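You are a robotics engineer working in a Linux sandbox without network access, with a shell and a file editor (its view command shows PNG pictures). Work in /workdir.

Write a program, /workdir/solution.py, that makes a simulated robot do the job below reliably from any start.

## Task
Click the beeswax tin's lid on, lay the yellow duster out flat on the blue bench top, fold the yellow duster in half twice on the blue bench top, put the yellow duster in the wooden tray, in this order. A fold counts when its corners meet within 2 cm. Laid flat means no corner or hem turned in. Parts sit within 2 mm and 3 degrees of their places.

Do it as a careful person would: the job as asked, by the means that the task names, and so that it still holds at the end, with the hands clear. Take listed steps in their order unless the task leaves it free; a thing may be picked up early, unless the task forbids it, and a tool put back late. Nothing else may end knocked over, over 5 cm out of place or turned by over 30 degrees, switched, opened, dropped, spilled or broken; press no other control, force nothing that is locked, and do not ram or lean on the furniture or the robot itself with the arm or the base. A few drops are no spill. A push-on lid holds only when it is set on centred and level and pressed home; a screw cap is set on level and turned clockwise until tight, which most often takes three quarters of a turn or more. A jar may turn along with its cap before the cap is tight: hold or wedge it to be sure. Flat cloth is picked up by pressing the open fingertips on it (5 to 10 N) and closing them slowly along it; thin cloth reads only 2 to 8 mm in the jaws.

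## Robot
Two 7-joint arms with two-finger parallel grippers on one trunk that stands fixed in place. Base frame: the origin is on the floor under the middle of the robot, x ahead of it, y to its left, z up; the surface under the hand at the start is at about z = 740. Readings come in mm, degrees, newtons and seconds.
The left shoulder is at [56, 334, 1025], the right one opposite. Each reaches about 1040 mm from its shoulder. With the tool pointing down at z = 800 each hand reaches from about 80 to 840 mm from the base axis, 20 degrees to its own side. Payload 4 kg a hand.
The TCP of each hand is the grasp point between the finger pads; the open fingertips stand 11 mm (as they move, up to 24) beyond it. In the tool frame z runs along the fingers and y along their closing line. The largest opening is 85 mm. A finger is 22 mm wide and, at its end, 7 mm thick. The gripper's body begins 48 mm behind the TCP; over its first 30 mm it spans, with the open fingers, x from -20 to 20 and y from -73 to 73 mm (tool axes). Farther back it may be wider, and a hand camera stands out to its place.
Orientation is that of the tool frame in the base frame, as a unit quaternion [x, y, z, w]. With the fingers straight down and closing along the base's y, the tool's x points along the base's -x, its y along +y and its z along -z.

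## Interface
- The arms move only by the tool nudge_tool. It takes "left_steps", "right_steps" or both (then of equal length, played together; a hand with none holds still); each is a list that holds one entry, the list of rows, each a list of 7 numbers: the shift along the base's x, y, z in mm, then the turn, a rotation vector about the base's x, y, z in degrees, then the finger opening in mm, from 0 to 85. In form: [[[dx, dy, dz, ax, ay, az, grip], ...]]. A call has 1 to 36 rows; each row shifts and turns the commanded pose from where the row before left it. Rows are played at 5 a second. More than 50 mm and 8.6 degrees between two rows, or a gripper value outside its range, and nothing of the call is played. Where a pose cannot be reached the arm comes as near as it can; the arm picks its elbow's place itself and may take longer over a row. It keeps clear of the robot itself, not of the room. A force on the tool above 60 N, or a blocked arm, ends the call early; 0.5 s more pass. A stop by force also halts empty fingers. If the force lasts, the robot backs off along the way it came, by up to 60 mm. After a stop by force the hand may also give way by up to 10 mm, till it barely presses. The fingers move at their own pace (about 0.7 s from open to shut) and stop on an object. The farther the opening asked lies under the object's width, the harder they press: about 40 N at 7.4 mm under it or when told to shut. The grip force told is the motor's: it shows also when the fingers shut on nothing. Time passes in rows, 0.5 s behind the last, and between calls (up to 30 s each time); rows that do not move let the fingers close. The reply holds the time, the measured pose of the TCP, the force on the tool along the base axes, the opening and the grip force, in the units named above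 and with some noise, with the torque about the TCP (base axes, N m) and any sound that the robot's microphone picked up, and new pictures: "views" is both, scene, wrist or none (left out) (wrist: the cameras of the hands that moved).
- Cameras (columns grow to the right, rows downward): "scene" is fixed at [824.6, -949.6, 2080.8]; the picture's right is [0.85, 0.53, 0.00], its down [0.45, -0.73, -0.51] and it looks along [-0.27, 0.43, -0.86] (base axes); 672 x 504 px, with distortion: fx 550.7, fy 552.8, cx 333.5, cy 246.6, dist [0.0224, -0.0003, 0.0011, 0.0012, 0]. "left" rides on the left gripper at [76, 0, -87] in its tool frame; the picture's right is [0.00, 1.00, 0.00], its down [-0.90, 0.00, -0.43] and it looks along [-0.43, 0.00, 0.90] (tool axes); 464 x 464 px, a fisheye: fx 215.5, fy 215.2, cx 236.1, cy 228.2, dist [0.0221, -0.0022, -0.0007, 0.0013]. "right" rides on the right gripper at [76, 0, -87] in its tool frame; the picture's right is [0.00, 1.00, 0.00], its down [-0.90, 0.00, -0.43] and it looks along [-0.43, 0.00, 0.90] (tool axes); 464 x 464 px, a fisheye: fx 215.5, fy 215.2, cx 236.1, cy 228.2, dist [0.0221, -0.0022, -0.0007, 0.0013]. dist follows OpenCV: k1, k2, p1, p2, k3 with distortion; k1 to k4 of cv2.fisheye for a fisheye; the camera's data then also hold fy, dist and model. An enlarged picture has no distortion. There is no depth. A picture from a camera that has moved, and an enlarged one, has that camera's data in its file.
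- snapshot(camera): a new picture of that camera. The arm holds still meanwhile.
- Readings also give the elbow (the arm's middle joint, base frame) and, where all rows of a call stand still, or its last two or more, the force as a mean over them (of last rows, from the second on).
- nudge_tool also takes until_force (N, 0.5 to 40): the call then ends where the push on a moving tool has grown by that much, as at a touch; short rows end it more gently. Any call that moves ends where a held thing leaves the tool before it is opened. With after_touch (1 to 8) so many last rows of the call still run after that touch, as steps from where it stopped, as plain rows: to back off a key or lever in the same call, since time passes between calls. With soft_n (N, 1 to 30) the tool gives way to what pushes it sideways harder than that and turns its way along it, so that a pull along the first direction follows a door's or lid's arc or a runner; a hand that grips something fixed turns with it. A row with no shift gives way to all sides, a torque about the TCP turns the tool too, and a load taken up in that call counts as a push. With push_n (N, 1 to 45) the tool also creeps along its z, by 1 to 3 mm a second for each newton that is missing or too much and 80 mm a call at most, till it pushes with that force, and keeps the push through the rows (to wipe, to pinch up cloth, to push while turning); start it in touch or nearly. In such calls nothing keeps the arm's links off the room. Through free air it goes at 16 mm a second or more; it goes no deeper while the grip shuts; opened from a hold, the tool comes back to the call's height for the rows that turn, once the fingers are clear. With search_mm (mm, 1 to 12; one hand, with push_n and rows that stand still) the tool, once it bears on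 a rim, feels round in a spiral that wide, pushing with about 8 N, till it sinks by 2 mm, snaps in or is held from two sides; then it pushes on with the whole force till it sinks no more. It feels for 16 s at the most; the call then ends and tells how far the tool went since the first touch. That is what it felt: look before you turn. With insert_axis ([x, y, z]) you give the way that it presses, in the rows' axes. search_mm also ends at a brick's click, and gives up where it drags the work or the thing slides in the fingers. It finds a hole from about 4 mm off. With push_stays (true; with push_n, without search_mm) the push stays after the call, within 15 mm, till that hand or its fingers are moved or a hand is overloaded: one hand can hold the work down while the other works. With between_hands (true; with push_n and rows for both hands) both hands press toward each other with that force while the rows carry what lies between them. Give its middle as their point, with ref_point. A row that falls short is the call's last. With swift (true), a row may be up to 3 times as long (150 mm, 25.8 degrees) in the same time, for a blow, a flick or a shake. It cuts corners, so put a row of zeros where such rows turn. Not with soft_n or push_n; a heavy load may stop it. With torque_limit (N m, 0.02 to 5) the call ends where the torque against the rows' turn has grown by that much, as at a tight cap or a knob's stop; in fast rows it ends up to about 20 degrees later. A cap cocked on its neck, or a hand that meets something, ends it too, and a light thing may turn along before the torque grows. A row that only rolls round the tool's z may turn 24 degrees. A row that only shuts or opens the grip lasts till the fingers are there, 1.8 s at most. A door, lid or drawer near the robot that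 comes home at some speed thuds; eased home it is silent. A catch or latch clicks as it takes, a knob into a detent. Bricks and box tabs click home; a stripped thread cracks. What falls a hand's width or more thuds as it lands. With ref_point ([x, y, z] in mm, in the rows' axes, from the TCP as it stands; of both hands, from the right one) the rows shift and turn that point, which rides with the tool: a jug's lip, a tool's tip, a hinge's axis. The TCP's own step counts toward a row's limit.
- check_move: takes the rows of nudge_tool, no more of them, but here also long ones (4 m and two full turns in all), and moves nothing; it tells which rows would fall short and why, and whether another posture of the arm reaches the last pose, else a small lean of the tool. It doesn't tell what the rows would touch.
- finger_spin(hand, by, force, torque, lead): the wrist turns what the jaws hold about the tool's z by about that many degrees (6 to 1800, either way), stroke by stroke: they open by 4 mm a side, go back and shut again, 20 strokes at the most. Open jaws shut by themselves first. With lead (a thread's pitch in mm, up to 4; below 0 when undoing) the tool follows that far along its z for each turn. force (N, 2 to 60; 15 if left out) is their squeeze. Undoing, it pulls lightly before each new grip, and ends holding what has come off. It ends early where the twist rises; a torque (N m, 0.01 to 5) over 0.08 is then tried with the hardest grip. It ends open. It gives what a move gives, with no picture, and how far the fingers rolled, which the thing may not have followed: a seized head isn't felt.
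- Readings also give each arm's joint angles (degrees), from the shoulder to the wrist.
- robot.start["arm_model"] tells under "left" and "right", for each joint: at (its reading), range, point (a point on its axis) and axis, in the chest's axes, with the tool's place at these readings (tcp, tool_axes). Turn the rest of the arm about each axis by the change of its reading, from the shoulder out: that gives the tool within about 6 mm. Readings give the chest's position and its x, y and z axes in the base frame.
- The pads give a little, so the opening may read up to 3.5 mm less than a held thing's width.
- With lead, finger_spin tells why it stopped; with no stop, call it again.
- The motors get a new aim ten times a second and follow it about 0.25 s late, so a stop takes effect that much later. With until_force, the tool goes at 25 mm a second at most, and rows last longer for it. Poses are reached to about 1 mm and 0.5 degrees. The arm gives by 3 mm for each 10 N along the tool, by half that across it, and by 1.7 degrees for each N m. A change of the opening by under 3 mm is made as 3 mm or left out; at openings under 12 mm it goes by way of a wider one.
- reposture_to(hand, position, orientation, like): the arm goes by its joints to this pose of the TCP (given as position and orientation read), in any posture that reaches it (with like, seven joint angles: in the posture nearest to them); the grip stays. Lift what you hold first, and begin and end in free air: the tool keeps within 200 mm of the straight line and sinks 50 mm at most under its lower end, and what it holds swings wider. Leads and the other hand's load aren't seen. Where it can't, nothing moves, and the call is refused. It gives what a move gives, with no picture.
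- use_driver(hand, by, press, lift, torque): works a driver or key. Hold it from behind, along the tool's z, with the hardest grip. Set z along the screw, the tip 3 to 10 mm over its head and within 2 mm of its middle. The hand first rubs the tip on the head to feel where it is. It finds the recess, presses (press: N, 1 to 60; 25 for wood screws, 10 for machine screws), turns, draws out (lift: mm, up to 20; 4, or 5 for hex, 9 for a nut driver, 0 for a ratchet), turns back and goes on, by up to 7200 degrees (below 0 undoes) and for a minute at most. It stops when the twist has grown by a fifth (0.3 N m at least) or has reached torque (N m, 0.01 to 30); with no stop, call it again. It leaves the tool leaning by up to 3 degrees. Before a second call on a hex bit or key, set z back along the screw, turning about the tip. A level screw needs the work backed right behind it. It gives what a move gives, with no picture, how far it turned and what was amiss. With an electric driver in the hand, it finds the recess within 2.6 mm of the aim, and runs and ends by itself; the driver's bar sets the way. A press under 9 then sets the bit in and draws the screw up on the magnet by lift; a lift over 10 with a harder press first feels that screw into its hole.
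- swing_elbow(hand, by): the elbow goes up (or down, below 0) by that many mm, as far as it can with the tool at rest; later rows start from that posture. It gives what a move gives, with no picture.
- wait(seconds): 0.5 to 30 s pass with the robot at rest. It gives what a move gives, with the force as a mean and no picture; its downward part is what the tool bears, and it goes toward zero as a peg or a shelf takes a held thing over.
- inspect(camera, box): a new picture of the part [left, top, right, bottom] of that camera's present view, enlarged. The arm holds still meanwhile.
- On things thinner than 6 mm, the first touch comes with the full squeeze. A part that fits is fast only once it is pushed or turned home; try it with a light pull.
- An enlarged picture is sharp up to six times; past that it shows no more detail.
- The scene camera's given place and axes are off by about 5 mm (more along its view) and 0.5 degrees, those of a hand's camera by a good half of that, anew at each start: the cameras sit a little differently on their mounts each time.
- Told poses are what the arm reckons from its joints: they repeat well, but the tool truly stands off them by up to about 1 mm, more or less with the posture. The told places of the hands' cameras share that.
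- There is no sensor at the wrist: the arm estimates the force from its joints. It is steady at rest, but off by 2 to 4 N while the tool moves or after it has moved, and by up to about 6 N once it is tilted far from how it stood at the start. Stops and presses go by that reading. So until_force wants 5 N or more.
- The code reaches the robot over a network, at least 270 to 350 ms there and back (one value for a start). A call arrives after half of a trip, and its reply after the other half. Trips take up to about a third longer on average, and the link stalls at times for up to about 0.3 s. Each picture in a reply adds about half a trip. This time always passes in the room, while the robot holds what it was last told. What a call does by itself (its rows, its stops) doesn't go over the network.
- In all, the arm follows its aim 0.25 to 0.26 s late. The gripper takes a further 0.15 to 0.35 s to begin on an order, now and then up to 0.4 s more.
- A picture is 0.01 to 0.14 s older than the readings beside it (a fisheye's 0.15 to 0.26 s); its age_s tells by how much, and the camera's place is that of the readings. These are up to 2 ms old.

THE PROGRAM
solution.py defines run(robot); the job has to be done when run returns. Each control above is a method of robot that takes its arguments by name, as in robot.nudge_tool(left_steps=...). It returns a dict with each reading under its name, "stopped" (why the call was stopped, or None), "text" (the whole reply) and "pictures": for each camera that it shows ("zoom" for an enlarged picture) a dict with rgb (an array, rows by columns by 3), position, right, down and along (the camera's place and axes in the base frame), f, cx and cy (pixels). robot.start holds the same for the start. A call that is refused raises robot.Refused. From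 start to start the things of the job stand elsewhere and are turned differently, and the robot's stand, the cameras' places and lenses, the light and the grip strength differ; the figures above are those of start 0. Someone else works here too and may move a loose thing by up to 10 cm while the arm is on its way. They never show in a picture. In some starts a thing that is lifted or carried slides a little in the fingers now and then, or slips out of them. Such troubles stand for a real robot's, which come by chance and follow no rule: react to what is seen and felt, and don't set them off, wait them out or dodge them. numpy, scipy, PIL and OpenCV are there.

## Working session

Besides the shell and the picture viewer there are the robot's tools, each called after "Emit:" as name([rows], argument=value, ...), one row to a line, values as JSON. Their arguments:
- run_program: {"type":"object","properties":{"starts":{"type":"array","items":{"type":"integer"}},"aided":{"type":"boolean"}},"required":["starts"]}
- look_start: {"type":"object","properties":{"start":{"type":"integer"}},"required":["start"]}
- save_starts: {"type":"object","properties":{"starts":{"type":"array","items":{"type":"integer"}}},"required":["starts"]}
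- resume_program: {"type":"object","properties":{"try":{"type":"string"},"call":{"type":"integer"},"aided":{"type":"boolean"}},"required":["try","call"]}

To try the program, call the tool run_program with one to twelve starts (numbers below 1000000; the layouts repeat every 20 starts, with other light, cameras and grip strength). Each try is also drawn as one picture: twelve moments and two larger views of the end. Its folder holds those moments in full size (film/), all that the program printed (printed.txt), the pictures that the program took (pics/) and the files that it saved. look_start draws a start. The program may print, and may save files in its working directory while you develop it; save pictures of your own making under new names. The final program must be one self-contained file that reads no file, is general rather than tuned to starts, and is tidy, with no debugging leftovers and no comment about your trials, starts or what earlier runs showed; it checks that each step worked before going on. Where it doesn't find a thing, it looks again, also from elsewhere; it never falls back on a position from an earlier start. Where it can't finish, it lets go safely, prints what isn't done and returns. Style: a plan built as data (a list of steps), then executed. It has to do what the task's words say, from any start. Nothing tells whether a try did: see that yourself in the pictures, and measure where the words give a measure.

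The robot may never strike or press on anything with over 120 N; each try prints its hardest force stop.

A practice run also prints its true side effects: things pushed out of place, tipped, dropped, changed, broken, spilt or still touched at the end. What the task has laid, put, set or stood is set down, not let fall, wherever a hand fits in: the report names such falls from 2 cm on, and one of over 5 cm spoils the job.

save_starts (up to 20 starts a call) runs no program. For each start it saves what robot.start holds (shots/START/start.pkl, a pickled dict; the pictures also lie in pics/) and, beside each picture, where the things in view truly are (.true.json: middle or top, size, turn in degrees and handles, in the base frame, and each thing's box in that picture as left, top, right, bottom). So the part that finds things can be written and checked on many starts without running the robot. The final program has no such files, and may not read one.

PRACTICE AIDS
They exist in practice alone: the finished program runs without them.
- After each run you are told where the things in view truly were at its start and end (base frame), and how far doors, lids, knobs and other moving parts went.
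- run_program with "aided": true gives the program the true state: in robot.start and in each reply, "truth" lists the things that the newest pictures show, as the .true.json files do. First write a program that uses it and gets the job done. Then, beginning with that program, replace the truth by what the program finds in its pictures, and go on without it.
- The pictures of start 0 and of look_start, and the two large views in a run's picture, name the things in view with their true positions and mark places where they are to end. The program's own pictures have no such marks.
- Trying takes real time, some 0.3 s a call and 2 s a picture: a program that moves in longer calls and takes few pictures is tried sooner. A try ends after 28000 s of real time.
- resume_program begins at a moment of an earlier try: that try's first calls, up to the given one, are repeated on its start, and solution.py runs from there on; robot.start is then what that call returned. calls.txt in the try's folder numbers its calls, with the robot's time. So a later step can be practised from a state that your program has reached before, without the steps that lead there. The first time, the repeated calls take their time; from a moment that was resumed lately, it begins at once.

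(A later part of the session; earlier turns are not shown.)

```bash
cd /workdir/dev; cat plan.py
```

```text
# ---------------------------------------------------------------- planning the duster's moves

class Bite(namedtuple("Bite", "point way opening lead", defaults=[50.0, 0.5])):
    """A pinch whose jaws shut along `way` and meet at `point`. With a lead of 0 both fingers sweep alike;
    with 0.5 the hand goes along, so that the inner finger rests and only the outer one sweeps."""

    def middle(self):
        return self.point - self.way * self.opening * self.lead

    def span(self, beyond=0.0, count=6):
        return self.middle() + np.outer(np.linspace(-1, 1, count), self.way * (self.opening / 2 + beyond))


class Carry:
    """One or two bites and the way that they go. On the way they turn by `turn`; two hands end
    side by side, with the jaws shutting along x: `width` apart, or else just as they began."""

    def __init__(self, bites, turn, width=None):
        self.bites, self.turn = bites, turn
        self.origin = np.mean([bite.point for bite in bites.values()], axis=0)
        self.offsets = {hand: bite.point - self.origin for hand, bite in bites.items()}
        self.width = width
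        self.turns = {hand: turn + ((90 - azimuth(bite.way) - turn) % 180 - 90) * (len(bites) > 1)
                      for hand, bite in bites.items()}
        self.poses = side_by_side({hand: level_poses(hand, above(bite.middle(), 4 - 0.0014 * bite.opening ** 2),
                                                     yaw_for(hand, bite.middle(), bite.way, self.turns[hand]))
                                   for hand, bite in bites.items()})
        self.route = []     # the hands' poses, one dict after the other
        self.goal = None    # where the duster's middle will be
        self.ahead = None   # the direction of the last drag
        self.over = False   # whether the pinched ridge is to tip over forward, instead of being smoothed out

    def way(self, hand, pose):
        """The direction of a hand's bite once the hand has turned to a pose."""
        return heading(azimuth(self.bites[hand].way) + pose.yaw - self.poses[hand].yaw)

    def places(self, middle, height, share):
        for hand, offset in self.offsets.items():
            reach, way, tilt = norm(offset), heading(azimuth(offset) + self.turn * share), self.poses[hand].lean @ unit(offset)
            if self.width:
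                reach += (self.width / 2 - reach) * share
                tilt = -splay(reach)
            centre = outward(hand, middle + way * reach)
            yaw = np.clip(self.poses[hand].yaw + self.turns[hand] * share, centre - 140, centre + 140)
            yield hand, above(middle + way * reach, height + 0.19 * abs(tilt)), yaw, way * tilt

    def go(self, middle, height, share=1.0, lean=(0.0, 0.0)):
        """Add a point to the route, with a share of the turn made."""
        self.route.append({hand: free_pose(hand, tip, yaw, aside + lean)
                           for hand, tip, yaw, aside in self.places(middle, height, share)})

    def rise(self, start, heights):
        """Lift the cloth off the bench, and only then take it aside and turn it."""
        for height, share in zip(heights, (0.0, 0.1, 0.55, 1.0)):
            self.go(self.origin + (start - self.origin) * share, height, share)

    def comb(self, bench, y, hanging):
        """Dip the hanging cloth behind the bench's front edge and pull it up over it,
        which strokes its lower corners out straight."""
        for back, height in ((-32, hanging + 40), (-32, max(hanging - 100, 55)), (22, max(hanging - 110, 48))):
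            self.go(np.array([bench.front + back, y]), height, lean=(-18.0, 0.0))

    def land(self, end, ahead, over, floor=0.0):
        """End the drag. A ridge that is to be smoothed out comes down backwards, so that its free end spreads."""
        self.ahead, self.over = ahead, over
        if over:
            self.go(end - ahead * 20, 32 + floor, lean=ahead * -18.0)
            self.go(end, LANDING + floor, lean=ahead * -22.0)
            return self
        last = side_by_side({hand: level_poses(hand, above(tip, floor), yaw) for hand, tip, yaw, _ in self.places(end, 0.0, 1.0)})
        if last is None:
            return None
        for along, height in ((10, 52), (-12, 10), (0, 4)):
            self.route.append({hand: pose.shifted(np.r_[ahead * along, height]) for hand, pose in last.items()})
        return self


def lay_places(bench, travel, length, width, lead, farthest=740.0):
    """End points for a drag along `travel`, each with the cost of the strip of bench that it covers."""
    ends = np.mgrid[330:800:10, -420:421:10].reshape(2, -1).T.astype(float)
    back, side = (a.ravel() for a in np.meshgrid(np.linspace(-lead, length - lead, 13), np.linspace(-0.5, 0.5, 9)))
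    way = heading(travel)
    spots = ends[:, None] - np.outer(back, way) + np.outer(side * width, across(way))
    x, y = spots[..., 0], abs(spots[..., 1] + 20)
    room = bench.room(spots)
    cramped = np.maximum(45 - room, 0) ** 2 + 4000 * (room < 6) + 2 * np.maximum(28 - bench.inside(spots), 0) ** 2
    remote = 0.01 * np.maximum(y - 170, 0) ** 2 + 0.1 * np.maximum(np.maximum(x - farthest, 350 - x), 0) ** 2
    return ends, (cramped + remote).mean(axis=1) + 0.25 * cramped.max(axis=1)


def hem_carry(bench, bites, width):
    """Both hands hang the duster up by one hem and drag it down flat, towards the robot or away; or None."""
    carry = Carry(bites, wrap(90 - azimuth(bites["left"].point - bites["right"].point)), width)
    if abs(carry.turn) > 110 or carry.poses is None:
        return None
    travel = 180 * (abs(wrap(azimuth(bites["left"].way + bites["right"].way) + carry.turn)) < 90)
    ends, costs = lay_places(bench, travel, DUSTER, DUSTER, 85)
    way, hanging = heading(travel), 290 + (DUSTER - 40 - width) * 0.35
    if travel == 0:
        end = ends[np.argmin(costs + 1e4 * (ends[:, 0] > min(690, bench.front + 455)))]
        carry.rise(np.array([bench.front + 100, end[1]]), (60, 230, hanging + 60, hanging + 60))
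        carry.comb(bench, end[1], 290)
    else:
        lengths = np.minimum(min(bench.front + BENCH_DEPTH - 40, 880) - ends[:, 0], 480)
        best = np.argmin(costs + 0.2 * (480 - lengths) + 1e4 * (lengths < 380))
        end = ends[best]
        carry.rise(end - way * lengths[best], (60, 230, hanging + 60, hanging + 45))
        carry.go(end - way * 285, 260)
    carry.go(end - way * 60, 65)
    carry.goal = end - way * 110
    return carry.land(end, way, False)


def hem_carries(duster, bench):
    """Ways to spread the duster from two bites on one hem, each with how promising it is."""
    for hem in duster.hems():
        along = np.r_[0, np.cumsum(norm(np.diff(hem.points, axis=0)))]
        choices = []
        for index in range(4, len(along) - 4):
            way = across(unit(hem.points[index + 4] - hem.points[index - 4]))
            bite = Bite(hem.points[index] + way * 57, way)
            if min(along[index], along[-1] - along[index]) > 19 and bench.clearance(bite.span(4)).min() > 15:
                at_corner = np.dot(hem.cornered, [along[index] < 40, along[-1] - along[index] < 40])
                choices.append((along[index], 70 * at_corner - duster.doubt(bite), bite))
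        pairs = [(b[0] - a[0] + a[1] + b[1], a, b) for a, b in itertools.combinations(choices, 2)
                 if min(b[0] - a[0], norm(a[2].point - b[2].point)) > 112 and a[2].way @ b[2].way > 0.4]
        if pairs:
            promise, first, second = max(pairs, key=lambda pair: pair[0])
            hidden = max(DUSTER - 6 - along[-1], 0) if all(hem.cornered) and along[-1] > 285 else 0
            for bites in ((first[2], second[2]), (second[2], first[2])):
                carry = hem_carry(bench, dict(zip(HANDS, bites)), second[0] - first[0] + hidden - 3)
                if carry:
                    yield promise - 0.2 * abs(carry.turn) + 15 * carry.ahead[0], carry


def tip_carry(bench, hand, bite, over):
    """One hand hangs the duster up by one point and draws it out long on the bench, or None."""
    options = []
    for travel in range(0, 360, 15):
        ends, costs = lay_places(bench, travel, 470, 220, 75)
        starts = ends - heading(travel) * 480
        far = norm(starts - SHOULDER[hand][:2])
        fits = ((far > 340) & (far < 850) & (norm(ends - SHOULDER[hand][:2]) < 740)
                & (starts[:, 0] > max(bench.front, 300)) & (starts[:, 0] < bench.front + BENCH_DEPTH - 20))
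        turn = wrap(travel + 180 * (not over) - azimuth(bite.way))
        costs = costs + 120 * heading(travel)[0] ** 2 + 2 * max(abs(turn) - 110, 0) + 1e4 * ~fits
        options.append((costs.min(), heading(travel), turn, ends[np.argmin(costs)]))
    _, way, turn, end = min(options, key=lambda option: option[0])
    carry = Carry({hand: bite}, turn)
    if carry.poses is None:
        return None
    carry.rise(end - way * 480, (80, 300, 450, 480))
    carry.go(end - way * 50, 60)
    carry.goal = end - way * 170
    return carry.land(end, way, over)


def tip_carries(duster, bench, avoid, over):
    """Ways to draw the duster out by a corner or by a point that sticks out, the most promising first."""
    tips = duster.tips()
    tips += [(point, heading(legs.mean()), True) for point, legs in duster.hem_corners
             if norm(duster.outline - point).min() > 12]
    choices = []
    for (point, inward, is_corner), swing in itertools.product(tips, (0, 40, -40, 80, -80)):
        way = heading(azimuth(inward) + swing)
        bite = Bite(point + inward * 36 + way * 25, way)
        if bench.clearance(bite.span(4)).min() > 15:
            used = sum(norm(point - place) < 70 for place in avoid)
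            choices.append((0.7 * norm(point - duster.centre) + 90 * is_corner - 0.5 * duster.doubt(bite)
                            - 110 * used - 0.7 * abs(swing), bite))
    for _, bite in sorted(choices, key=lambda choice: -choice[0]):
        for hand in sorted(HANDS, key=lambda hand: -SIDE[hand] * bite.point[1]):
            yield tip_carry(bench, hand, bite, over)


def middle_carries(duster, bench):
    """Ways to draw the duster out by its middle, for when no corner or tip will serve."""
    middle = duster.view.points[ndimage.maximum_position(duster.view.depth(duster.mask))]
    for hand in sorted(HANDS, key=lambda hand: -SIDE[hand] * middle[1]):
        yield tip_carry(bench, hand, Bite(middle, heading(outward(hand, middle) + 90), 50.0, 0.0), False)


def fold_carries(duster, bench, ends, insets):
    """Ways to lay two opposite edges on each other: the hands pinch the line between them near its ends,
    hang both halves from it and draw them down one on the other."""
    way = unit(ends[0].inward - ends[1].inward)
    first, last = duster.chord((ends[0].middle + ends[1].middle) / 2, across(way))
    hemmed = [duster.hemmed[np.argmin(norm(duster.outline - end))] for end in (first, last)]
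    points = first + across(way) * insets[int(hemmed[0])], last - across(way) * insets[int(hemmed[1])]
    for left, right in sorted((points, points[::-1]), key=lambda pair: (pair[1] - pair[0]) @ [-0.3, 1.0]):
        carry = Carry({"left": Bite(left, way, 78.0, 0.0), "right": Bite(right, way, 78.0, 0.0)},
                      wrap(90 - azimuth(left - right)))
        if abs(carry.turn) < 125 and carry.poses:
            yield fold_route(bench, carry, norm(last - first))


def fold_route(bench, carry, width):
    ends, costs = lay_places(bench, 0, DUSTER / 2 + 40, width, 55, 600.0)
    lanes = np.linspace(ends * [0, 1] + [bench.front + 20, 0], ends, 6)
    blocked = sum(np.maximum(25 - bench.room(lanes + [0, side * width]), 0).sum(axis=0) for side in (-0.5, -0.4, 0.4, 0.5))
    end = ends[np.argmin(costs + blocked + 0.02 * norm(ends - [500, -60]))]
    carry.rise(np.array([bench.front + 80, end[1]]), (100, 175, 180, 180))
    carry.comb(bench, end[1], 135)
    carry.goal = end - [50, 0]
    return carry.land(end, heading(0), True)


def first_folds(duster, bench):
    edges = duster.edges()
    for ends in sorted((edges[0::2], edges[1::2]), key=lambda ends: -abs(ends[0].inward[0])):
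        yield from fold_carries(duster, bench, ends, (24, 24))


def second_folds(duster, bench):
    edges = duster.edges()
    return fold_carries(duster, bench, min(edges[0::2], edges[1::2], key=lambda ends: ends[0].length + ends[1].length), (28, 32))


def tray_carries(duster, tray, ahead=heading(0)):
    """The right hand pinches a ridge through all four layers, near their corners, and sets it down with the hems trailing."""
    edges = duster.edges()
    rear = max(edges, key=lambda edge: edge.inward @ ahead)
    side = max((edge for edge in edges if abs(edge.inward @ rear.inward) < 0.5), key=lambda edge: edge.hemmed)
    point = rear.middle + rear.inward * 42 - side.inward * 20
    way = heading(tray.yaw)
    carry = Carry({"right": Bite(point, -rear.inward, 78.0)}, wrap(tray.yaw - azimuth(rear.inward)))
    if carry.poses:
        end = tray.centre - way * 32 - heading(azimuth(side.inward) + carry.turn) * 20
        carry.rise(end - way * 45, (60, 110, 115, 110))
        for back, height in ((45, 75), (15, 25), (0, TRAY_FLOOR + 5)):
            carry.go(end - way * back, height)
        carry.goal = tray.centre
        yield carry
```

```bash
cd /workdir/dev; cat see.py
```

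```text
class TopView:
    """Pictures redrawn, each over the one before, as a map of a level plane with columns along x and rows along y."""

    def __init__(self, pictures, low, high, step=1.0, height=0.0):
        self.low, self.step = np.asarray(low, float), step
        self.eye = np.asarray(pictures[0]["position"])
        self.points = np.dstack(np.meshgrid(*(np.arange(a, b, step) for a, b in zip(low, high))))
        plane = np.dstack([self.points, np.full(self.points.shape[:2], BENCH + height)])
        self.rgb = np.zeros(plane.shape, np.uint8)
        self.seen = np.zeros(plane.shape[:2], bool)
        for picture in pictures:
            pixels = project(picture, plane).astype(np.float32)
            seen = np.all((pixels > 1) & (pixels < np.subtract(picture["rgb"].shape[1::-1], 2)), axis=-1)
            if picture.get("model") == "fisheye":
                from_middle = pixels - [picture["cx"], picture["cy"]]
                seen &= (norm(from_middle) < 215) & (from_middle[..., 1] < 24)
            rgb = cv2.remap(cv2.GaussianBlur(picture["rgb"], (0, 0), 0.5), pixels, None, cv2.INTER_LINEAR)
            shared = seen & self.seen
            gain = self.rgb[shared].sum(axis=0) / (rgb[shared].sum(axis=0) + 1.0) if shared.any() else 1.0
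            self.rgb[seen] = np.clip(rgb[seen] * gain, 0, 255)
            self.seen |= seen
        hue, saturation, value = cv2.split(cv2.cvtColor(self.rgb, cv2.COLOR_RGB2HSV))
        self.blue = (hue > 82) & (hue < 118) & (saturation > 35) & (value > 25)
        self.yellow = (hue > 13) & (hue < 38) & (saturation > 125) & (value > 40)
        red, green, blue = cv2.split(self.rgb.astype(np.float32))
        self.warmth = (red - blue) / (red + blue + 10) * (green > blue - 3)

    def place(self, pixels):
        return self.low + self.step * np.asarray(pixels, float)

    def read(self, layer, points):
        pixels = np.round((points - self.low) / self.step).astype(int)
        pixels = np.clip(pixels, 0, [layer.shape[1] - 1, layer.shape[0] - 1])
        return layer[pixels[..., 1], pixels[..., 0]]

    def depth(self, mask):
        """How far each place lies inside a mask."""
        return np.minimum(cv2.distanceTransform(mask.astype(np.uint8), cv2.DIST_L2, 5), 1e4) * self.step

    def grown(self, mask, by):
        return self.depth(~mask) <= by if by > 0 else self.depth(mask) > -by

    def behind_tin(self, place):
        """The part of the bench that the shut tin hides."""
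        top = place + (place - self.eye[:2]) * SHUT_TIN / (self.eye[2] - BENCH - SHUT_TIN)
        return (norm(self.points - place) < 31) | (norm(self.points - top) < 36)

    def cloth(self, bench):
        """The duster's mask (the largest yellow patch on the bench, with its hem) and how much of the hem's red shows."""
        possible = bench.inside(self.points) > -25
        if bench.tin is not None:
            possible &= ~self.behind_tin(bench.tin)
        solid = self.grown(self.grown(self.yellow & possible, -3), 3)
        body = largest(self.grown(solid, 7)) & solid
        around = self.grown(body, 60) & self.blue
        if not body.any() or not around.any():
            return body, body
        yellow, blue = np.median(self.rgb[body], axis=0), np.median(self.rgb[around], axis=0)
        shares = self.rgb @ np.linalg.pinv([yellow, blue, yellow * HEM_TINT])
        shares /= np.maximum(shares.sum(axis=-1, keepdims=True), 0.2)
        coloured = (shares[..., 1] < 0.5) & (shares[..., 0] + shares[..., 2] > 0.3)
        mask = filled(largest(self.grown(body, 11) & coloured & possible))
        return mask, mask * shares[..., 2]


def largest(mask):
    count, labels, stats, _ = cv2.connectedComponentsWithStats(mask.astype(np.uint8))
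    return labels == 1 + np.argmax(stats[1:, cv2.CC_STAT_AREA]) if count > 1 else mask


def contours(mask):
    found, _ = cv2.findContours(mask.astype(np.uint8), cv2.RETR_EXTERNAL, cv2.CHAIN_APPROX_NONE)
    return [contour[:, 0] for contour in found]


def filled(mask):
    return cv2.fillPoly(np.zeros(mask.shape, np.uint8), contours(mask), 1) > 0 if mask.any() else mask


Disc = namedtuple("Disc", "place lettered")


def find_discs(picture, bench, around, height, reach=320.0):
    """The round, warm-coloured tops in view, the nearest first: the tin's plain wax and the lid's lettered label."""
    view = TopView([picture], around - reach, around + reach, 1.5, height)
    warm = filled((view.warmth > 0.1) & (bench.inside(view.points) > -25))
    depth = view.depth(warm)
    peaks, count = ndimage.label((depth == ndimage.maximum_filter(depth, 27)) & (depth > 18) & (depth < 34))
    value = view.rgb.max(axis=-1)
    print_shade = cv2.morphologyEx(value, cv2.MORPH_BLACKHAT, np.ones((9, 9), np.uint8)) / (value + 1.0)
    circle = heading(np.arange(0, 360, 10)).T
    discs = []
    for label in range(1, count + 1):
        place = view.points[peaks == label].mean(axis=0)
        ring = place + circle * (depth[peaks == label].max() + 11)
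        if view.read(view.seen & ~warm, ring).mean() > 0.72 and all(norm(place - disc.place) > 30 for disc in discs):
            discs.append(Disc(place, bool(np.percentile(print_shade[norm(view.points - place) < 16], 90) > 0.13)))
    return sorted(discs, key=lambda disc: norm(disc.place - around))


def disc_middle(picture, near, height):
    """The exact middle of a warm-coloured top, from a circle fitted to its edge."""
    view = TopView([picture], near - 42, near + 42, 0.25, height)
    level = np.median(view.warmth[norm(view.points - near) < 15])
    top = filled(largest(view.grown(view.grown(view.warmth > max(level / 2, 0.05), -2), 2)))
    if top.sum() * view.step ** 2 < 1000:
        raise Setback("the tin or its lid is not where it was seen")
    edge = view.place(contours(top)[0]) - near
    fits = np.ones(len(edge), bool)
    for _ in range(6):
        solution = np.linalg.lstsq(np.c_[2 * edge[fits], np.ones(fits.sum())], norm(edge[fits]) ** 2, rcond=None)[0]
        miss = abs(norm(edge - solution[:2]) - np.sqrt(solution[2] + solution[:2] @ solution[:2]))
        fits = miss <= max(np.percentile(miss, 70), 0.3)
    return near + solution[:2]


Tray = namedtuple("Tray", "centre yaw match")


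def find_tray(picture, around):
    """The square that best has wood just inside its edge and blue bench just outside."""
    view = TopView([picture], around - 300, around + 300, 3.0, TRAY_RIM)
    contrast = (view.seen & (view.warmth > 0.03)).astype(np.float32) - (view.seen & view.blue)
    offsets = np.dstack(np.meshgrid(*[np.arange(-62, 63) * view.step] * 2))
    trays = []
    for yaw in range(-44, 46, 2):
        beyond = np.maximum(abs(offsets @ heading(yaw)), abs(offsets @ heading(yaw + 90))) - TRAY / 2
        rim = -np.sign(beyond) * (abs(beyond) < 12)
        match = cv2.filter2D(contrast, -1, rim / abs(rim).sum(), borderType=cv2.BORDER_CONSTANT)
        _, best, _, pixel = cv2.minMaxLoc(match)
        trays.append(Tray(view.place(pixel), yaw, best))
    return max(trays, key=lambda tray: tray.match)


Edge = namedtuple("Edge", "middle inward length hemmed")
Hem = namedtuple("Hem", "points cornered")  # the points run with the cloth on their left; is each end a corner?


class Duster:
    """The duster as one view from above shows it. Its outline runs anticlockwise."""

    SPACING = 4.0

    def __init__(self, view, bench):
        self.view = view
        self.mask, tint = view.cloth(bench)
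        self.red = tint > 0.3
        self.area = self.mask.sum() * view.step ** 2
        if self.area < 8000:
            raise Setback("the duster is not in view")
        self.centre = view.points[self.mask].mean(axis=0)
        contour = ndimage.gaussian_filter1d(view.place(contours(self.mask)[0][::-1]), 1.5, axis=0, mode="wrap")
        travel = np.r_[0, np.cumsum(norm(np.diff(contour, axis=0)))]
        self.outline = contour[np.searchsorted(travel, np.arange(0, travel[-1], self.SPACING))]
        self.hemmed = ndimage.median_filter(view.read(view.grown(self.red, 4.5), self.outline), 5, mode="wrap")
        self.inner_hem = self.red & view.grown(self.mask, -11)
        self.redness = cv2.GaussianBlur(np.clip(4 * tint - 0.5, 0, 1), (0, 0), 1.5 / view.step)

    def angles(self, reach):
        """The inner angle at each point of the outline, and the direction that halves it."""
        ahead, behind = (np.roll(self.outline, shift, axis=0) - self.outline for shift in (-reach, reach))
        ahead, behind = (np.degrees(np.arctan2(way[:, 1], way[:, 0])) for way in (ahead, behind))
        inner = (behind - ahead) % 360
        return inner, ahead + inner / 2

    def rays(self, points, azimuths, length):
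        """How red it is at steps along rays from points."""
        steps = heading(azimuths).T[:, None] * np.linspace(3, length, 8)[:, None]
        return self.view.read(self.redness, points[..., None, None, :] + steps)

    def hem_corners(self):
        """Where two hems meet square: the place and the hems' azimuths, with the cloth between them anticlockwise."""
        points = self.view.points[self.redness > 0.4]
        reds = np.sort(self.rays(points, np.arange(0, 360, 10), 26), axis=-1)
        arms = reds[..., :3].mean(axis=-1) - 0.8 * np.roll(reds[..., 1:7].mean(axis=-1), 18, axis=1)
        scores = np.stack([np.minimum(arms, np.roll(arms, -gap, axis=1)) for gap in range(7, 12)], axis=-1)
        depth = self.view.depth(self.mask)
        found = []
        while scores.size and scores.max() > 0.3:
            index, first, gap = np.unravel_index(scores.argmax(), scores.shape)
            point, legs = points[index], np.array([first, first + 7 + gap]) * 10.0
            scores[norm(points - point) < 20] = 0
            outer, inner = sorted(self.view.read(depth, point + heading(legs).T * 24))
            doubles_back = self.view.read(depth, point) < 8 and outer < 7 and inner > 14
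            if self.view.read(self.mask, point + heading(legs.mean()) * 20) and not doubles_back:
                found.append((point, legs))
        return found

    def trace(self, point, way):
        """Follow a hem for as long as it runs on without a bend."""
        points, ways = [point], [way]
        turns = np.arange(-21, 22, 7)
        while len(points) < 90:
            scores = self.rays(points[-1], ways[-1] + turns, 12).mean(axis=-1) - 0.002 * abs(turns)
            way = ways[-1] + turns[np.argmax(scores)]
            if scores.max() < 0.25 or abs(way - np.median(ways[-16:])) > 36 or abs(way - np.median(ways[:10])) > 55:
                break
            points.append(points[-1] + self.SPACING * heading(way))
            ways.append(way)
        return points

    def hems(self):
        """The lengths of hem of which it is plain on which side their cloth lies."""
        runs = []
        for point, (first, second) in self.hem_corners:
            runs += [self.trace(point, first), self.trace(point, second)[::-1]]
        angles, inward = self.angles(5)
        for index in np.flatnonzero(self.hemmed & (abs(angles - 180) < 15))[::3]:
            point = self.outline[index] + heading(inward[index]) * 2
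            if all(norm(run - point).min() > 8 for run in runs):
                runs.append(self.trace(point, inward[index] + 90)[:0:-1] + self.trace(point, inward[index] - 90))
        hems = []
        for run in sorted(map(np.array, runs), key=len, reverse=True):
            if len(run) > 20 and all(norm(hem.points - run[len(run) // 2]).min() > 6 for hem in hems):
                near = [[point for point, _ in self.hem_corners if norm(point - end) < 14] for end in run[[0, -1]]]
                run[[0, -1]] = [points[0] if points else end for points, end in zip(near, run[[0, -1]])]
                hems.append(Hem(run, [bool(points) for points in near]))
        return hems

    def seams(self):
        """Where one layer ends on another, as a line of hem or of shadow shows."""
        green = cv2.GaussianBlur(self.view.rgb[..., 1].astype(np.float32), (0, 0), 1.0)
        dark = cv2.morphologyEx(green, cv2.MORPH_BLACKHAT, np.ones((13, 13), np.uint8))
        return (self.red | (dark > 0.16 * (green + dark + 1))) & self.view.grown(self.mask, -7)

    def doubt(self, bite):
        """How much speaks against a bite taking just one layer: seams between the fingers, or a fold close by."""
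        patch = bite.span(3, 24)[:, None] + np.outer(np.linspace(-11, 11, 7), across(bite.way))
        crossed = self.view.read(self.seams, patch[3:]).any(axis=0).mean()
        folds = self.outline[~self.hemmed]
        from_fold = norm(bite.span()[:, None] - folds).min(initial=99.0)
        return 90 * crossed + 300 * (1 - self.view.read(self.mask, patch[4:]).mean()) + 1.6 * max(45 - from_fold, 0)

    def tips(self):
        """The outline's points that stick out: place, way inward, and whether each is a hemmed corner."""
        angles, halfway = self.angles(9)
        sharpest = (angles == ndimage.minimum_filter1d(angles, 13, mode="wrap")) & (angles < 150)
        return [(self.outline[i], heading(halfway[i]), any(norm(point - self.outline[i]) < 12 for point, _ in self.hem_corners))
                for i in np.flatnonzero(sharpest)]

    def corners(self):
        """The four corners of the rectangle that the outline comes nearest to, anticlockwise."""
        box = cv2.boxPoints(cv2.minAreaRect(self.outline.astype(np.float32)))
        box = box[np.argsort([azimuth(corner - self.centre) for corner in box])]
        return np.array([self.outline[np.argmax(self.outline @ unit(unit(corner - box[i - 1]) + unit(corner - box[i - 3])))]
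                         for i, corner in enumerate(box)])

    def edges(self):
        """The sides between those corners, each as the line that its middle part follows."""
        corners = self.corners()
        edges = []
        for first, second in zip(corners, np.roll(corners, -1, axis=0)):
            middle, along, length = (first + second) / 2, unit(second - first), norm(second - first)
            ahead, inward = (self.outline - middle) @ along, (self.outline - middle) @ across(along)
            on_edge = (abs(inward) < 25) & (abs(ahead) < 0.4 * length)
            slope, offset = np.polyfit(ahead[on_edge], inward[on_edge], 1) if on_edge.sum() > 5 else (0.0, 0.0)
            edges.append(Edge(middle + across(along) * offset, unit(across(along) - along * slope), length,
                              self.hemmed[on_edge].sum() / max(on_edge.sum(), 1)))
        return edges

    def chord(self, point, way):
        """Where a line through a point enters the duster and where it leaves."""
        line = point + np.outer(np.arange(-380.0, 380.0), way)
        return line[np.flatnonzero(self.view.read(self.mask, line))[[0, -1]]]

    def flaps(self, least=10.0):
        """Hem that lies turned in on top: for each piece, its innermost point and the edge next to that."""
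        depth = self.view.depth(self.mask) * self.red
        labels, count = ndimage.label(depth > least)
        found = []
        for label in range(1, count + 1):
            if (labels == label).sum() * self.view.step ** 2 > 15:
                tip = self.view.points[ndimage.maximum_position(depth, labels, label)]
                found.append((tip, self.outline[np.argmin(norm(self.outline - tip))]))
        return sorted(found, key=lambda flap: -norm(flap[0] - flap[1]))

    def is_rectangle(self, length, width, short_by, long_by):
        corners = self.corners()
        sides = np.sort(norm(corners - np.roll(corners, 1, axis=0))) - [width, width, length, length]
        diagonals = norm(corners[:2] - corners[2:]) - np.hypot(length, width)
        return (-short_by < sides.min() and sides.max() < long_by and diagonals.min() > -1.3 * short_by
                and self.area > (length - short_by / 2) * (width - short_by / 2))

    def lies_flat(self):
        return self.is_rectangle(DUSTER, DUSTER, 16, 25) and self.hemmed.mean() > 0.96 and not self.flaps(11)

    def folded_once(self):
        return self.is_rectangle(DUSTER, DUSTER / 2, 22, 22) and not self.flaps(22)

    def folded_twice(self):
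        return self.is_rectangle(DUSTER / 2, DUSTER / 2, 24, 24) and not self.flaps(28)


class Bench:
    """A map of where the bench top is bare, kept up from the pictures of the hand cameras."""

    LOW, HIGH, STEP = (150.0, -800.0), (1110.0, 800.0), 4.0

    def __init__(self, pictures):
        views = [TopView([picture], self.LOW, self.HIGH, self.STEP) for picture in pictures]
        top = largest(np.any([view.blue & view.seen for view in views], axis=0))
        if top.sum() * self.STEP ** 2 < 100000:
            raise Setback("the bench top is not in view")
        x, y = views[0].points[..., 0], views[0].points[..., 1]
        self.front = float(np.percentile(x[0, top.argmax(axis=1)][top.sum(axis=1) > 20], 45))
        self.ends = np.percentile(y[top & (x < self.front + 300)], [0.2, 99.8])
        self.tin = None
        self.bare = abs(y - self.ends.mean()) < 290
        for picture in pictures:
            self.update(picture)

    def spot(self, back, aside):
        """The place that lies so far back from the middle of the front edge, and so far to the left."""
        return np.array([self.front + back, self.ends.mean() + aside])

    def inside(self, points):
        """How far points lie inside the bench top's edges."""
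        x, y = points[..., 0], points[..., 1]
        return np.min([x - self.front, self.front + BENCH_DEPTH - x, y - self.ends[0], self.ends[1] - y], axis=0)

    def update(self, picture):
        if self.tin is not None:
            discs = find_discs(picture, self, self.tin, SHUT_TIN, 170.0)
            self.tin = next((disc.place for disc in discs if disc.lettered), self.tin)
        view = self.view = TopView([picture], self.LOW, self.HIGH, self.STEP)
        cloth = view.cloth(self)[0]
        fresh = view.seen & ~view.grown(cloth, 8) if cloth.sum() * self.STEP ** 2 > 8000 else view.seen
        self.bare[fresh] = view.grown(view.grown(view.blue, 8), -8)[fresh]
        free = self.bare | (self.inside(view.points) < 12)
        if self.tin is not None:
            free &= norm(view.points - self.tin) > 32
        self.distances = view.depth(free)

    def room(self, points):
        """How far points lie from the other things on the bench."""
        return self.view.read(self.distances, points)

    def clearance(self, points):
        """How far points lie from those things and from the edges."""
        return np.minimum(self.room(points), self.inside(points))
```

```bash
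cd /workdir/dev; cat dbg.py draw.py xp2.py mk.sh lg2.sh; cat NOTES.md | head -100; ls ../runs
```

```text
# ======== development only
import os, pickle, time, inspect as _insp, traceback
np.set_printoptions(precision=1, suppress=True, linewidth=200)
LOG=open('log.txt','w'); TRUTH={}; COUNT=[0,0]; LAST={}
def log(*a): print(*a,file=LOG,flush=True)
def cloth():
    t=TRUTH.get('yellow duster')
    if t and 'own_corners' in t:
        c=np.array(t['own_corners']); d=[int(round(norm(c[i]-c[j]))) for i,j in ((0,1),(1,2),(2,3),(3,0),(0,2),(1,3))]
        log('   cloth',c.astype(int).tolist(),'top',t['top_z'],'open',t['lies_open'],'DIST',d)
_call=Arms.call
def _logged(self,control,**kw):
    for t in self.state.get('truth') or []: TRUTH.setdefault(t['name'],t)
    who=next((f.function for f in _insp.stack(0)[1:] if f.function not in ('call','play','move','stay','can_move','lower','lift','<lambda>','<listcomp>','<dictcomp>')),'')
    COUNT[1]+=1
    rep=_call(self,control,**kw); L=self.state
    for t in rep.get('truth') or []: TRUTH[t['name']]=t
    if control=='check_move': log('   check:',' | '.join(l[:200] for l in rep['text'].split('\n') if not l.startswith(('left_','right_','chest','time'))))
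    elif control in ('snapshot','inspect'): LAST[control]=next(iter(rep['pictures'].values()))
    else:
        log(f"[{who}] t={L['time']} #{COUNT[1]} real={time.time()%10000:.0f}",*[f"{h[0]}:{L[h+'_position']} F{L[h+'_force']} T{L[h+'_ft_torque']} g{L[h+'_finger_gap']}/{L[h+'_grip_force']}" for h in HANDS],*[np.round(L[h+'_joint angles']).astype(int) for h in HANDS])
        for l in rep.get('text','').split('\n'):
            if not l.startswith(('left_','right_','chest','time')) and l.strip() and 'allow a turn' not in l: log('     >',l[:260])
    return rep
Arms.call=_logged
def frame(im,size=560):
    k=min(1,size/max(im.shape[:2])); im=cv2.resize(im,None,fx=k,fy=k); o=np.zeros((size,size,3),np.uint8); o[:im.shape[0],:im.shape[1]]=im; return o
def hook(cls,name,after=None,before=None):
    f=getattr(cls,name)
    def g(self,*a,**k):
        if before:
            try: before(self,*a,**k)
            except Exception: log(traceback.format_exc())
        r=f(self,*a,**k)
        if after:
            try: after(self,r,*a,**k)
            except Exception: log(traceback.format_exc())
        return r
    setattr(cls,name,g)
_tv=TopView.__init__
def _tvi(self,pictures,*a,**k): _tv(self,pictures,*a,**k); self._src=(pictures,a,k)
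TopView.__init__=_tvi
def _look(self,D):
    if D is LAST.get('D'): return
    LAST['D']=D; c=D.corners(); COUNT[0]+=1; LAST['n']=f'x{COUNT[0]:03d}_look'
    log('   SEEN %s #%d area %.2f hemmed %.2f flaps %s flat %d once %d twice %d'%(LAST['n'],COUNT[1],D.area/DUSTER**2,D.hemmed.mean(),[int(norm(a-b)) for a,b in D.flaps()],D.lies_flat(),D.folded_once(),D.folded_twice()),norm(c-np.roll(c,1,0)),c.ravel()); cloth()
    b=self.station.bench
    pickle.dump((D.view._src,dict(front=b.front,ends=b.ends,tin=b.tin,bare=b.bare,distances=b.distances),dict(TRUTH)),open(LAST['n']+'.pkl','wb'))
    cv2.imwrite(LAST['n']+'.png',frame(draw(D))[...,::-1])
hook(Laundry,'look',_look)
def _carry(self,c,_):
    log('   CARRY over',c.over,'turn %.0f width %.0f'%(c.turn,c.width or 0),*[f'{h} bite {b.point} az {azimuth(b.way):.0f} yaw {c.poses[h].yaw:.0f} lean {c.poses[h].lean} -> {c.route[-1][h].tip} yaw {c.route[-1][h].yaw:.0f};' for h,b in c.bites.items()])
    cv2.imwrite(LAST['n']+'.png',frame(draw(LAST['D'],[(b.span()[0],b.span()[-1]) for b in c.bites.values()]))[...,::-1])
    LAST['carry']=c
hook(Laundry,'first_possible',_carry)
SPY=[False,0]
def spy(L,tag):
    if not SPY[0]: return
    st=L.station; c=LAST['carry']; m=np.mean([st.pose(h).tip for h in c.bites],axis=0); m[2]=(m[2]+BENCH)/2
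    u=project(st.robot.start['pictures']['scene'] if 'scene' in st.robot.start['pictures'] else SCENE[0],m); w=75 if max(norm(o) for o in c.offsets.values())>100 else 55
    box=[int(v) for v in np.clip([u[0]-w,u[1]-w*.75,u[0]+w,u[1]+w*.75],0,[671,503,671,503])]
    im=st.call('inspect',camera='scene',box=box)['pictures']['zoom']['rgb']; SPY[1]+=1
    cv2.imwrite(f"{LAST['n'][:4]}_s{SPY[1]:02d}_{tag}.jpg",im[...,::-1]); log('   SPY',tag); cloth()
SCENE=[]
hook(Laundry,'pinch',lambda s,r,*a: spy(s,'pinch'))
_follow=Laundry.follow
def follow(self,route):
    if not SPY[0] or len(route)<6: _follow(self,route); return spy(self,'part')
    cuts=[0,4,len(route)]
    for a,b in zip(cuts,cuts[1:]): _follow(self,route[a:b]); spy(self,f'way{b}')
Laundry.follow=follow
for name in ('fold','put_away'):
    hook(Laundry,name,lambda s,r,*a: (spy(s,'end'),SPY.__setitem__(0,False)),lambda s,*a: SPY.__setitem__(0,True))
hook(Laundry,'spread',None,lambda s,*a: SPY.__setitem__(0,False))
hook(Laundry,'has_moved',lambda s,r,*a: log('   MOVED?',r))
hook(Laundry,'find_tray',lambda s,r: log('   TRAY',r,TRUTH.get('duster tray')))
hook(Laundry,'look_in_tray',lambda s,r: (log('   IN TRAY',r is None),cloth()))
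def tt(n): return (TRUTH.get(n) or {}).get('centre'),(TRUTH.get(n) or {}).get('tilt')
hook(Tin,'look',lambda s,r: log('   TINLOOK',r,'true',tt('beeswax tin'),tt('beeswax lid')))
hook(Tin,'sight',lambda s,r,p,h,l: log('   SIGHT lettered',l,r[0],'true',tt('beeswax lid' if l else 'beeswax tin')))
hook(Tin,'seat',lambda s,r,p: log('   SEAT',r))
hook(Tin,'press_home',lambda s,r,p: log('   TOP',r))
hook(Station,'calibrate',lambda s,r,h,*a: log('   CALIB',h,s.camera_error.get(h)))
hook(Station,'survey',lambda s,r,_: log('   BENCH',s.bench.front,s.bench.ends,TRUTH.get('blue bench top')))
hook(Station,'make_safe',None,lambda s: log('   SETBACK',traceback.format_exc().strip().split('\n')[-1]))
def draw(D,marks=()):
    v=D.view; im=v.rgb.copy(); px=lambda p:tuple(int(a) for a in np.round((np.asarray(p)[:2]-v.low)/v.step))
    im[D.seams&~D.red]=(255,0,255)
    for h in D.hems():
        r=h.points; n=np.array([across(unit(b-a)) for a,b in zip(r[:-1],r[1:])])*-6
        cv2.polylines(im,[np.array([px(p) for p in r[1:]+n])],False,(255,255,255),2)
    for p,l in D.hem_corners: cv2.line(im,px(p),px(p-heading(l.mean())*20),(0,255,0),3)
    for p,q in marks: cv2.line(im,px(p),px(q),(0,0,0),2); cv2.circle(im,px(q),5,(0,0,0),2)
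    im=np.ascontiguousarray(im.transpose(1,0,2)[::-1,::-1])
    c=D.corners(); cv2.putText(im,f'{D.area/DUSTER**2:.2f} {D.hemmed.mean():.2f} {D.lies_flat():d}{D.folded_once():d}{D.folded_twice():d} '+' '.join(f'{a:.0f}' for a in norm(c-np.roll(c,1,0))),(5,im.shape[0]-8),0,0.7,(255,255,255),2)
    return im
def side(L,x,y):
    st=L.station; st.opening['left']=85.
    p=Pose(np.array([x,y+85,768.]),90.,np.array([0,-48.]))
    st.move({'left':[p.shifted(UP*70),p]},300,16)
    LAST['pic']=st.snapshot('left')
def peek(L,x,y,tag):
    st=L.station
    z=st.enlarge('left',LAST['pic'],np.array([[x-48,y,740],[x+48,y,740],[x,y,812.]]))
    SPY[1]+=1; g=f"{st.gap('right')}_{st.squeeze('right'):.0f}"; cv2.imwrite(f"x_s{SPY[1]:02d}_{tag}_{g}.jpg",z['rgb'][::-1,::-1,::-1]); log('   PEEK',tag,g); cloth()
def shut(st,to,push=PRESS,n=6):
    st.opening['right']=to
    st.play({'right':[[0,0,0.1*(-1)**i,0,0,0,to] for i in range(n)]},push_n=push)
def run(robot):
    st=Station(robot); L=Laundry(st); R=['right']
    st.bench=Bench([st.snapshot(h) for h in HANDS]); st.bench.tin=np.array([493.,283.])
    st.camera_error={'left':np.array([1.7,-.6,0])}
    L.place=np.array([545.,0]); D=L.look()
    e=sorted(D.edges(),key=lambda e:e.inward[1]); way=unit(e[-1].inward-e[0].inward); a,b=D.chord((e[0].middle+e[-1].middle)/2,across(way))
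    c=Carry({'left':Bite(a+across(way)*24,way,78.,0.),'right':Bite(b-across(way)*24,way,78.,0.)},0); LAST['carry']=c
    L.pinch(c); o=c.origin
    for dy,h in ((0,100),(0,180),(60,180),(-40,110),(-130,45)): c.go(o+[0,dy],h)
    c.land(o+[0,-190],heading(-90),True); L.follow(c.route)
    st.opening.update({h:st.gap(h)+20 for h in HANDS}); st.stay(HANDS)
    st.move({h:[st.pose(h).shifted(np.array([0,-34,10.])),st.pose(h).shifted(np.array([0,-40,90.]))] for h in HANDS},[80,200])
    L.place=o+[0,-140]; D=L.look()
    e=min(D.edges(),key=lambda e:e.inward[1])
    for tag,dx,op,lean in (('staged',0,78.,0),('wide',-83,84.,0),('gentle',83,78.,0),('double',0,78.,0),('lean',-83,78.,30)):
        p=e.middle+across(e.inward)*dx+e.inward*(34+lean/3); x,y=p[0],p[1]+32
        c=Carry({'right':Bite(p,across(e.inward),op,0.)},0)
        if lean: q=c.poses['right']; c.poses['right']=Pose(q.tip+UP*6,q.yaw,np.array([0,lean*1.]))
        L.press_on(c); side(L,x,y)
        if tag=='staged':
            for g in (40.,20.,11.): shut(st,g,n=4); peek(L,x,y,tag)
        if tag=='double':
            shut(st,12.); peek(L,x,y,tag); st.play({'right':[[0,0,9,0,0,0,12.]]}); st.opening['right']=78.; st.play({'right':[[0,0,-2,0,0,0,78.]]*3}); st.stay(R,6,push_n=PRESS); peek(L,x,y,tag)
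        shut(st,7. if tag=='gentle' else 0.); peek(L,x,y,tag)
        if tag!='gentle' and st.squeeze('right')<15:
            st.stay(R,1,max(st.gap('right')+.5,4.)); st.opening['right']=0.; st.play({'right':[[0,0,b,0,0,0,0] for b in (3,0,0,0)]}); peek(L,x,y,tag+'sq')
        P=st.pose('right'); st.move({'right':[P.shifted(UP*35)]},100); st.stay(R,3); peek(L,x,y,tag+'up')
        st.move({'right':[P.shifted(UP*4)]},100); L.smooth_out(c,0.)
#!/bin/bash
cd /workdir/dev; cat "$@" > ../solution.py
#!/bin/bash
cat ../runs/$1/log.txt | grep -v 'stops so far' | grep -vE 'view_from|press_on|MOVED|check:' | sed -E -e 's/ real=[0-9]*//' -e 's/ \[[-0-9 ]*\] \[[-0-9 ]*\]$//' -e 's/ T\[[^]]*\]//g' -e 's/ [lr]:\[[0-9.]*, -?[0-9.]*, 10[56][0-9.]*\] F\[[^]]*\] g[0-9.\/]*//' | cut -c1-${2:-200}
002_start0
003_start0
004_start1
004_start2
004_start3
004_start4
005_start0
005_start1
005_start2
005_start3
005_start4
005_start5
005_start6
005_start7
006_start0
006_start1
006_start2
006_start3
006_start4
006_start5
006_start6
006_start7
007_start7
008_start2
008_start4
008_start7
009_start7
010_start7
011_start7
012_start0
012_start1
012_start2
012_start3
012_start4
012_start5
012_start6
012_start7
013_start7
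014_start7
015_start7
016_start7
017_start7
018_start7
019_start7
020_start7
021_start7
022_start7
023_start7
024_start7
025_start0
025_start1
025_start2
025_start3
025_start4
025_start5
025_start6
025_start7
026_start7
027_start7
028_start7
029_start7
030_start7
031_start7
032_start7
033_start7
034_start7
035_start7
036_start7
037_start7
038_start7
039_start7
```

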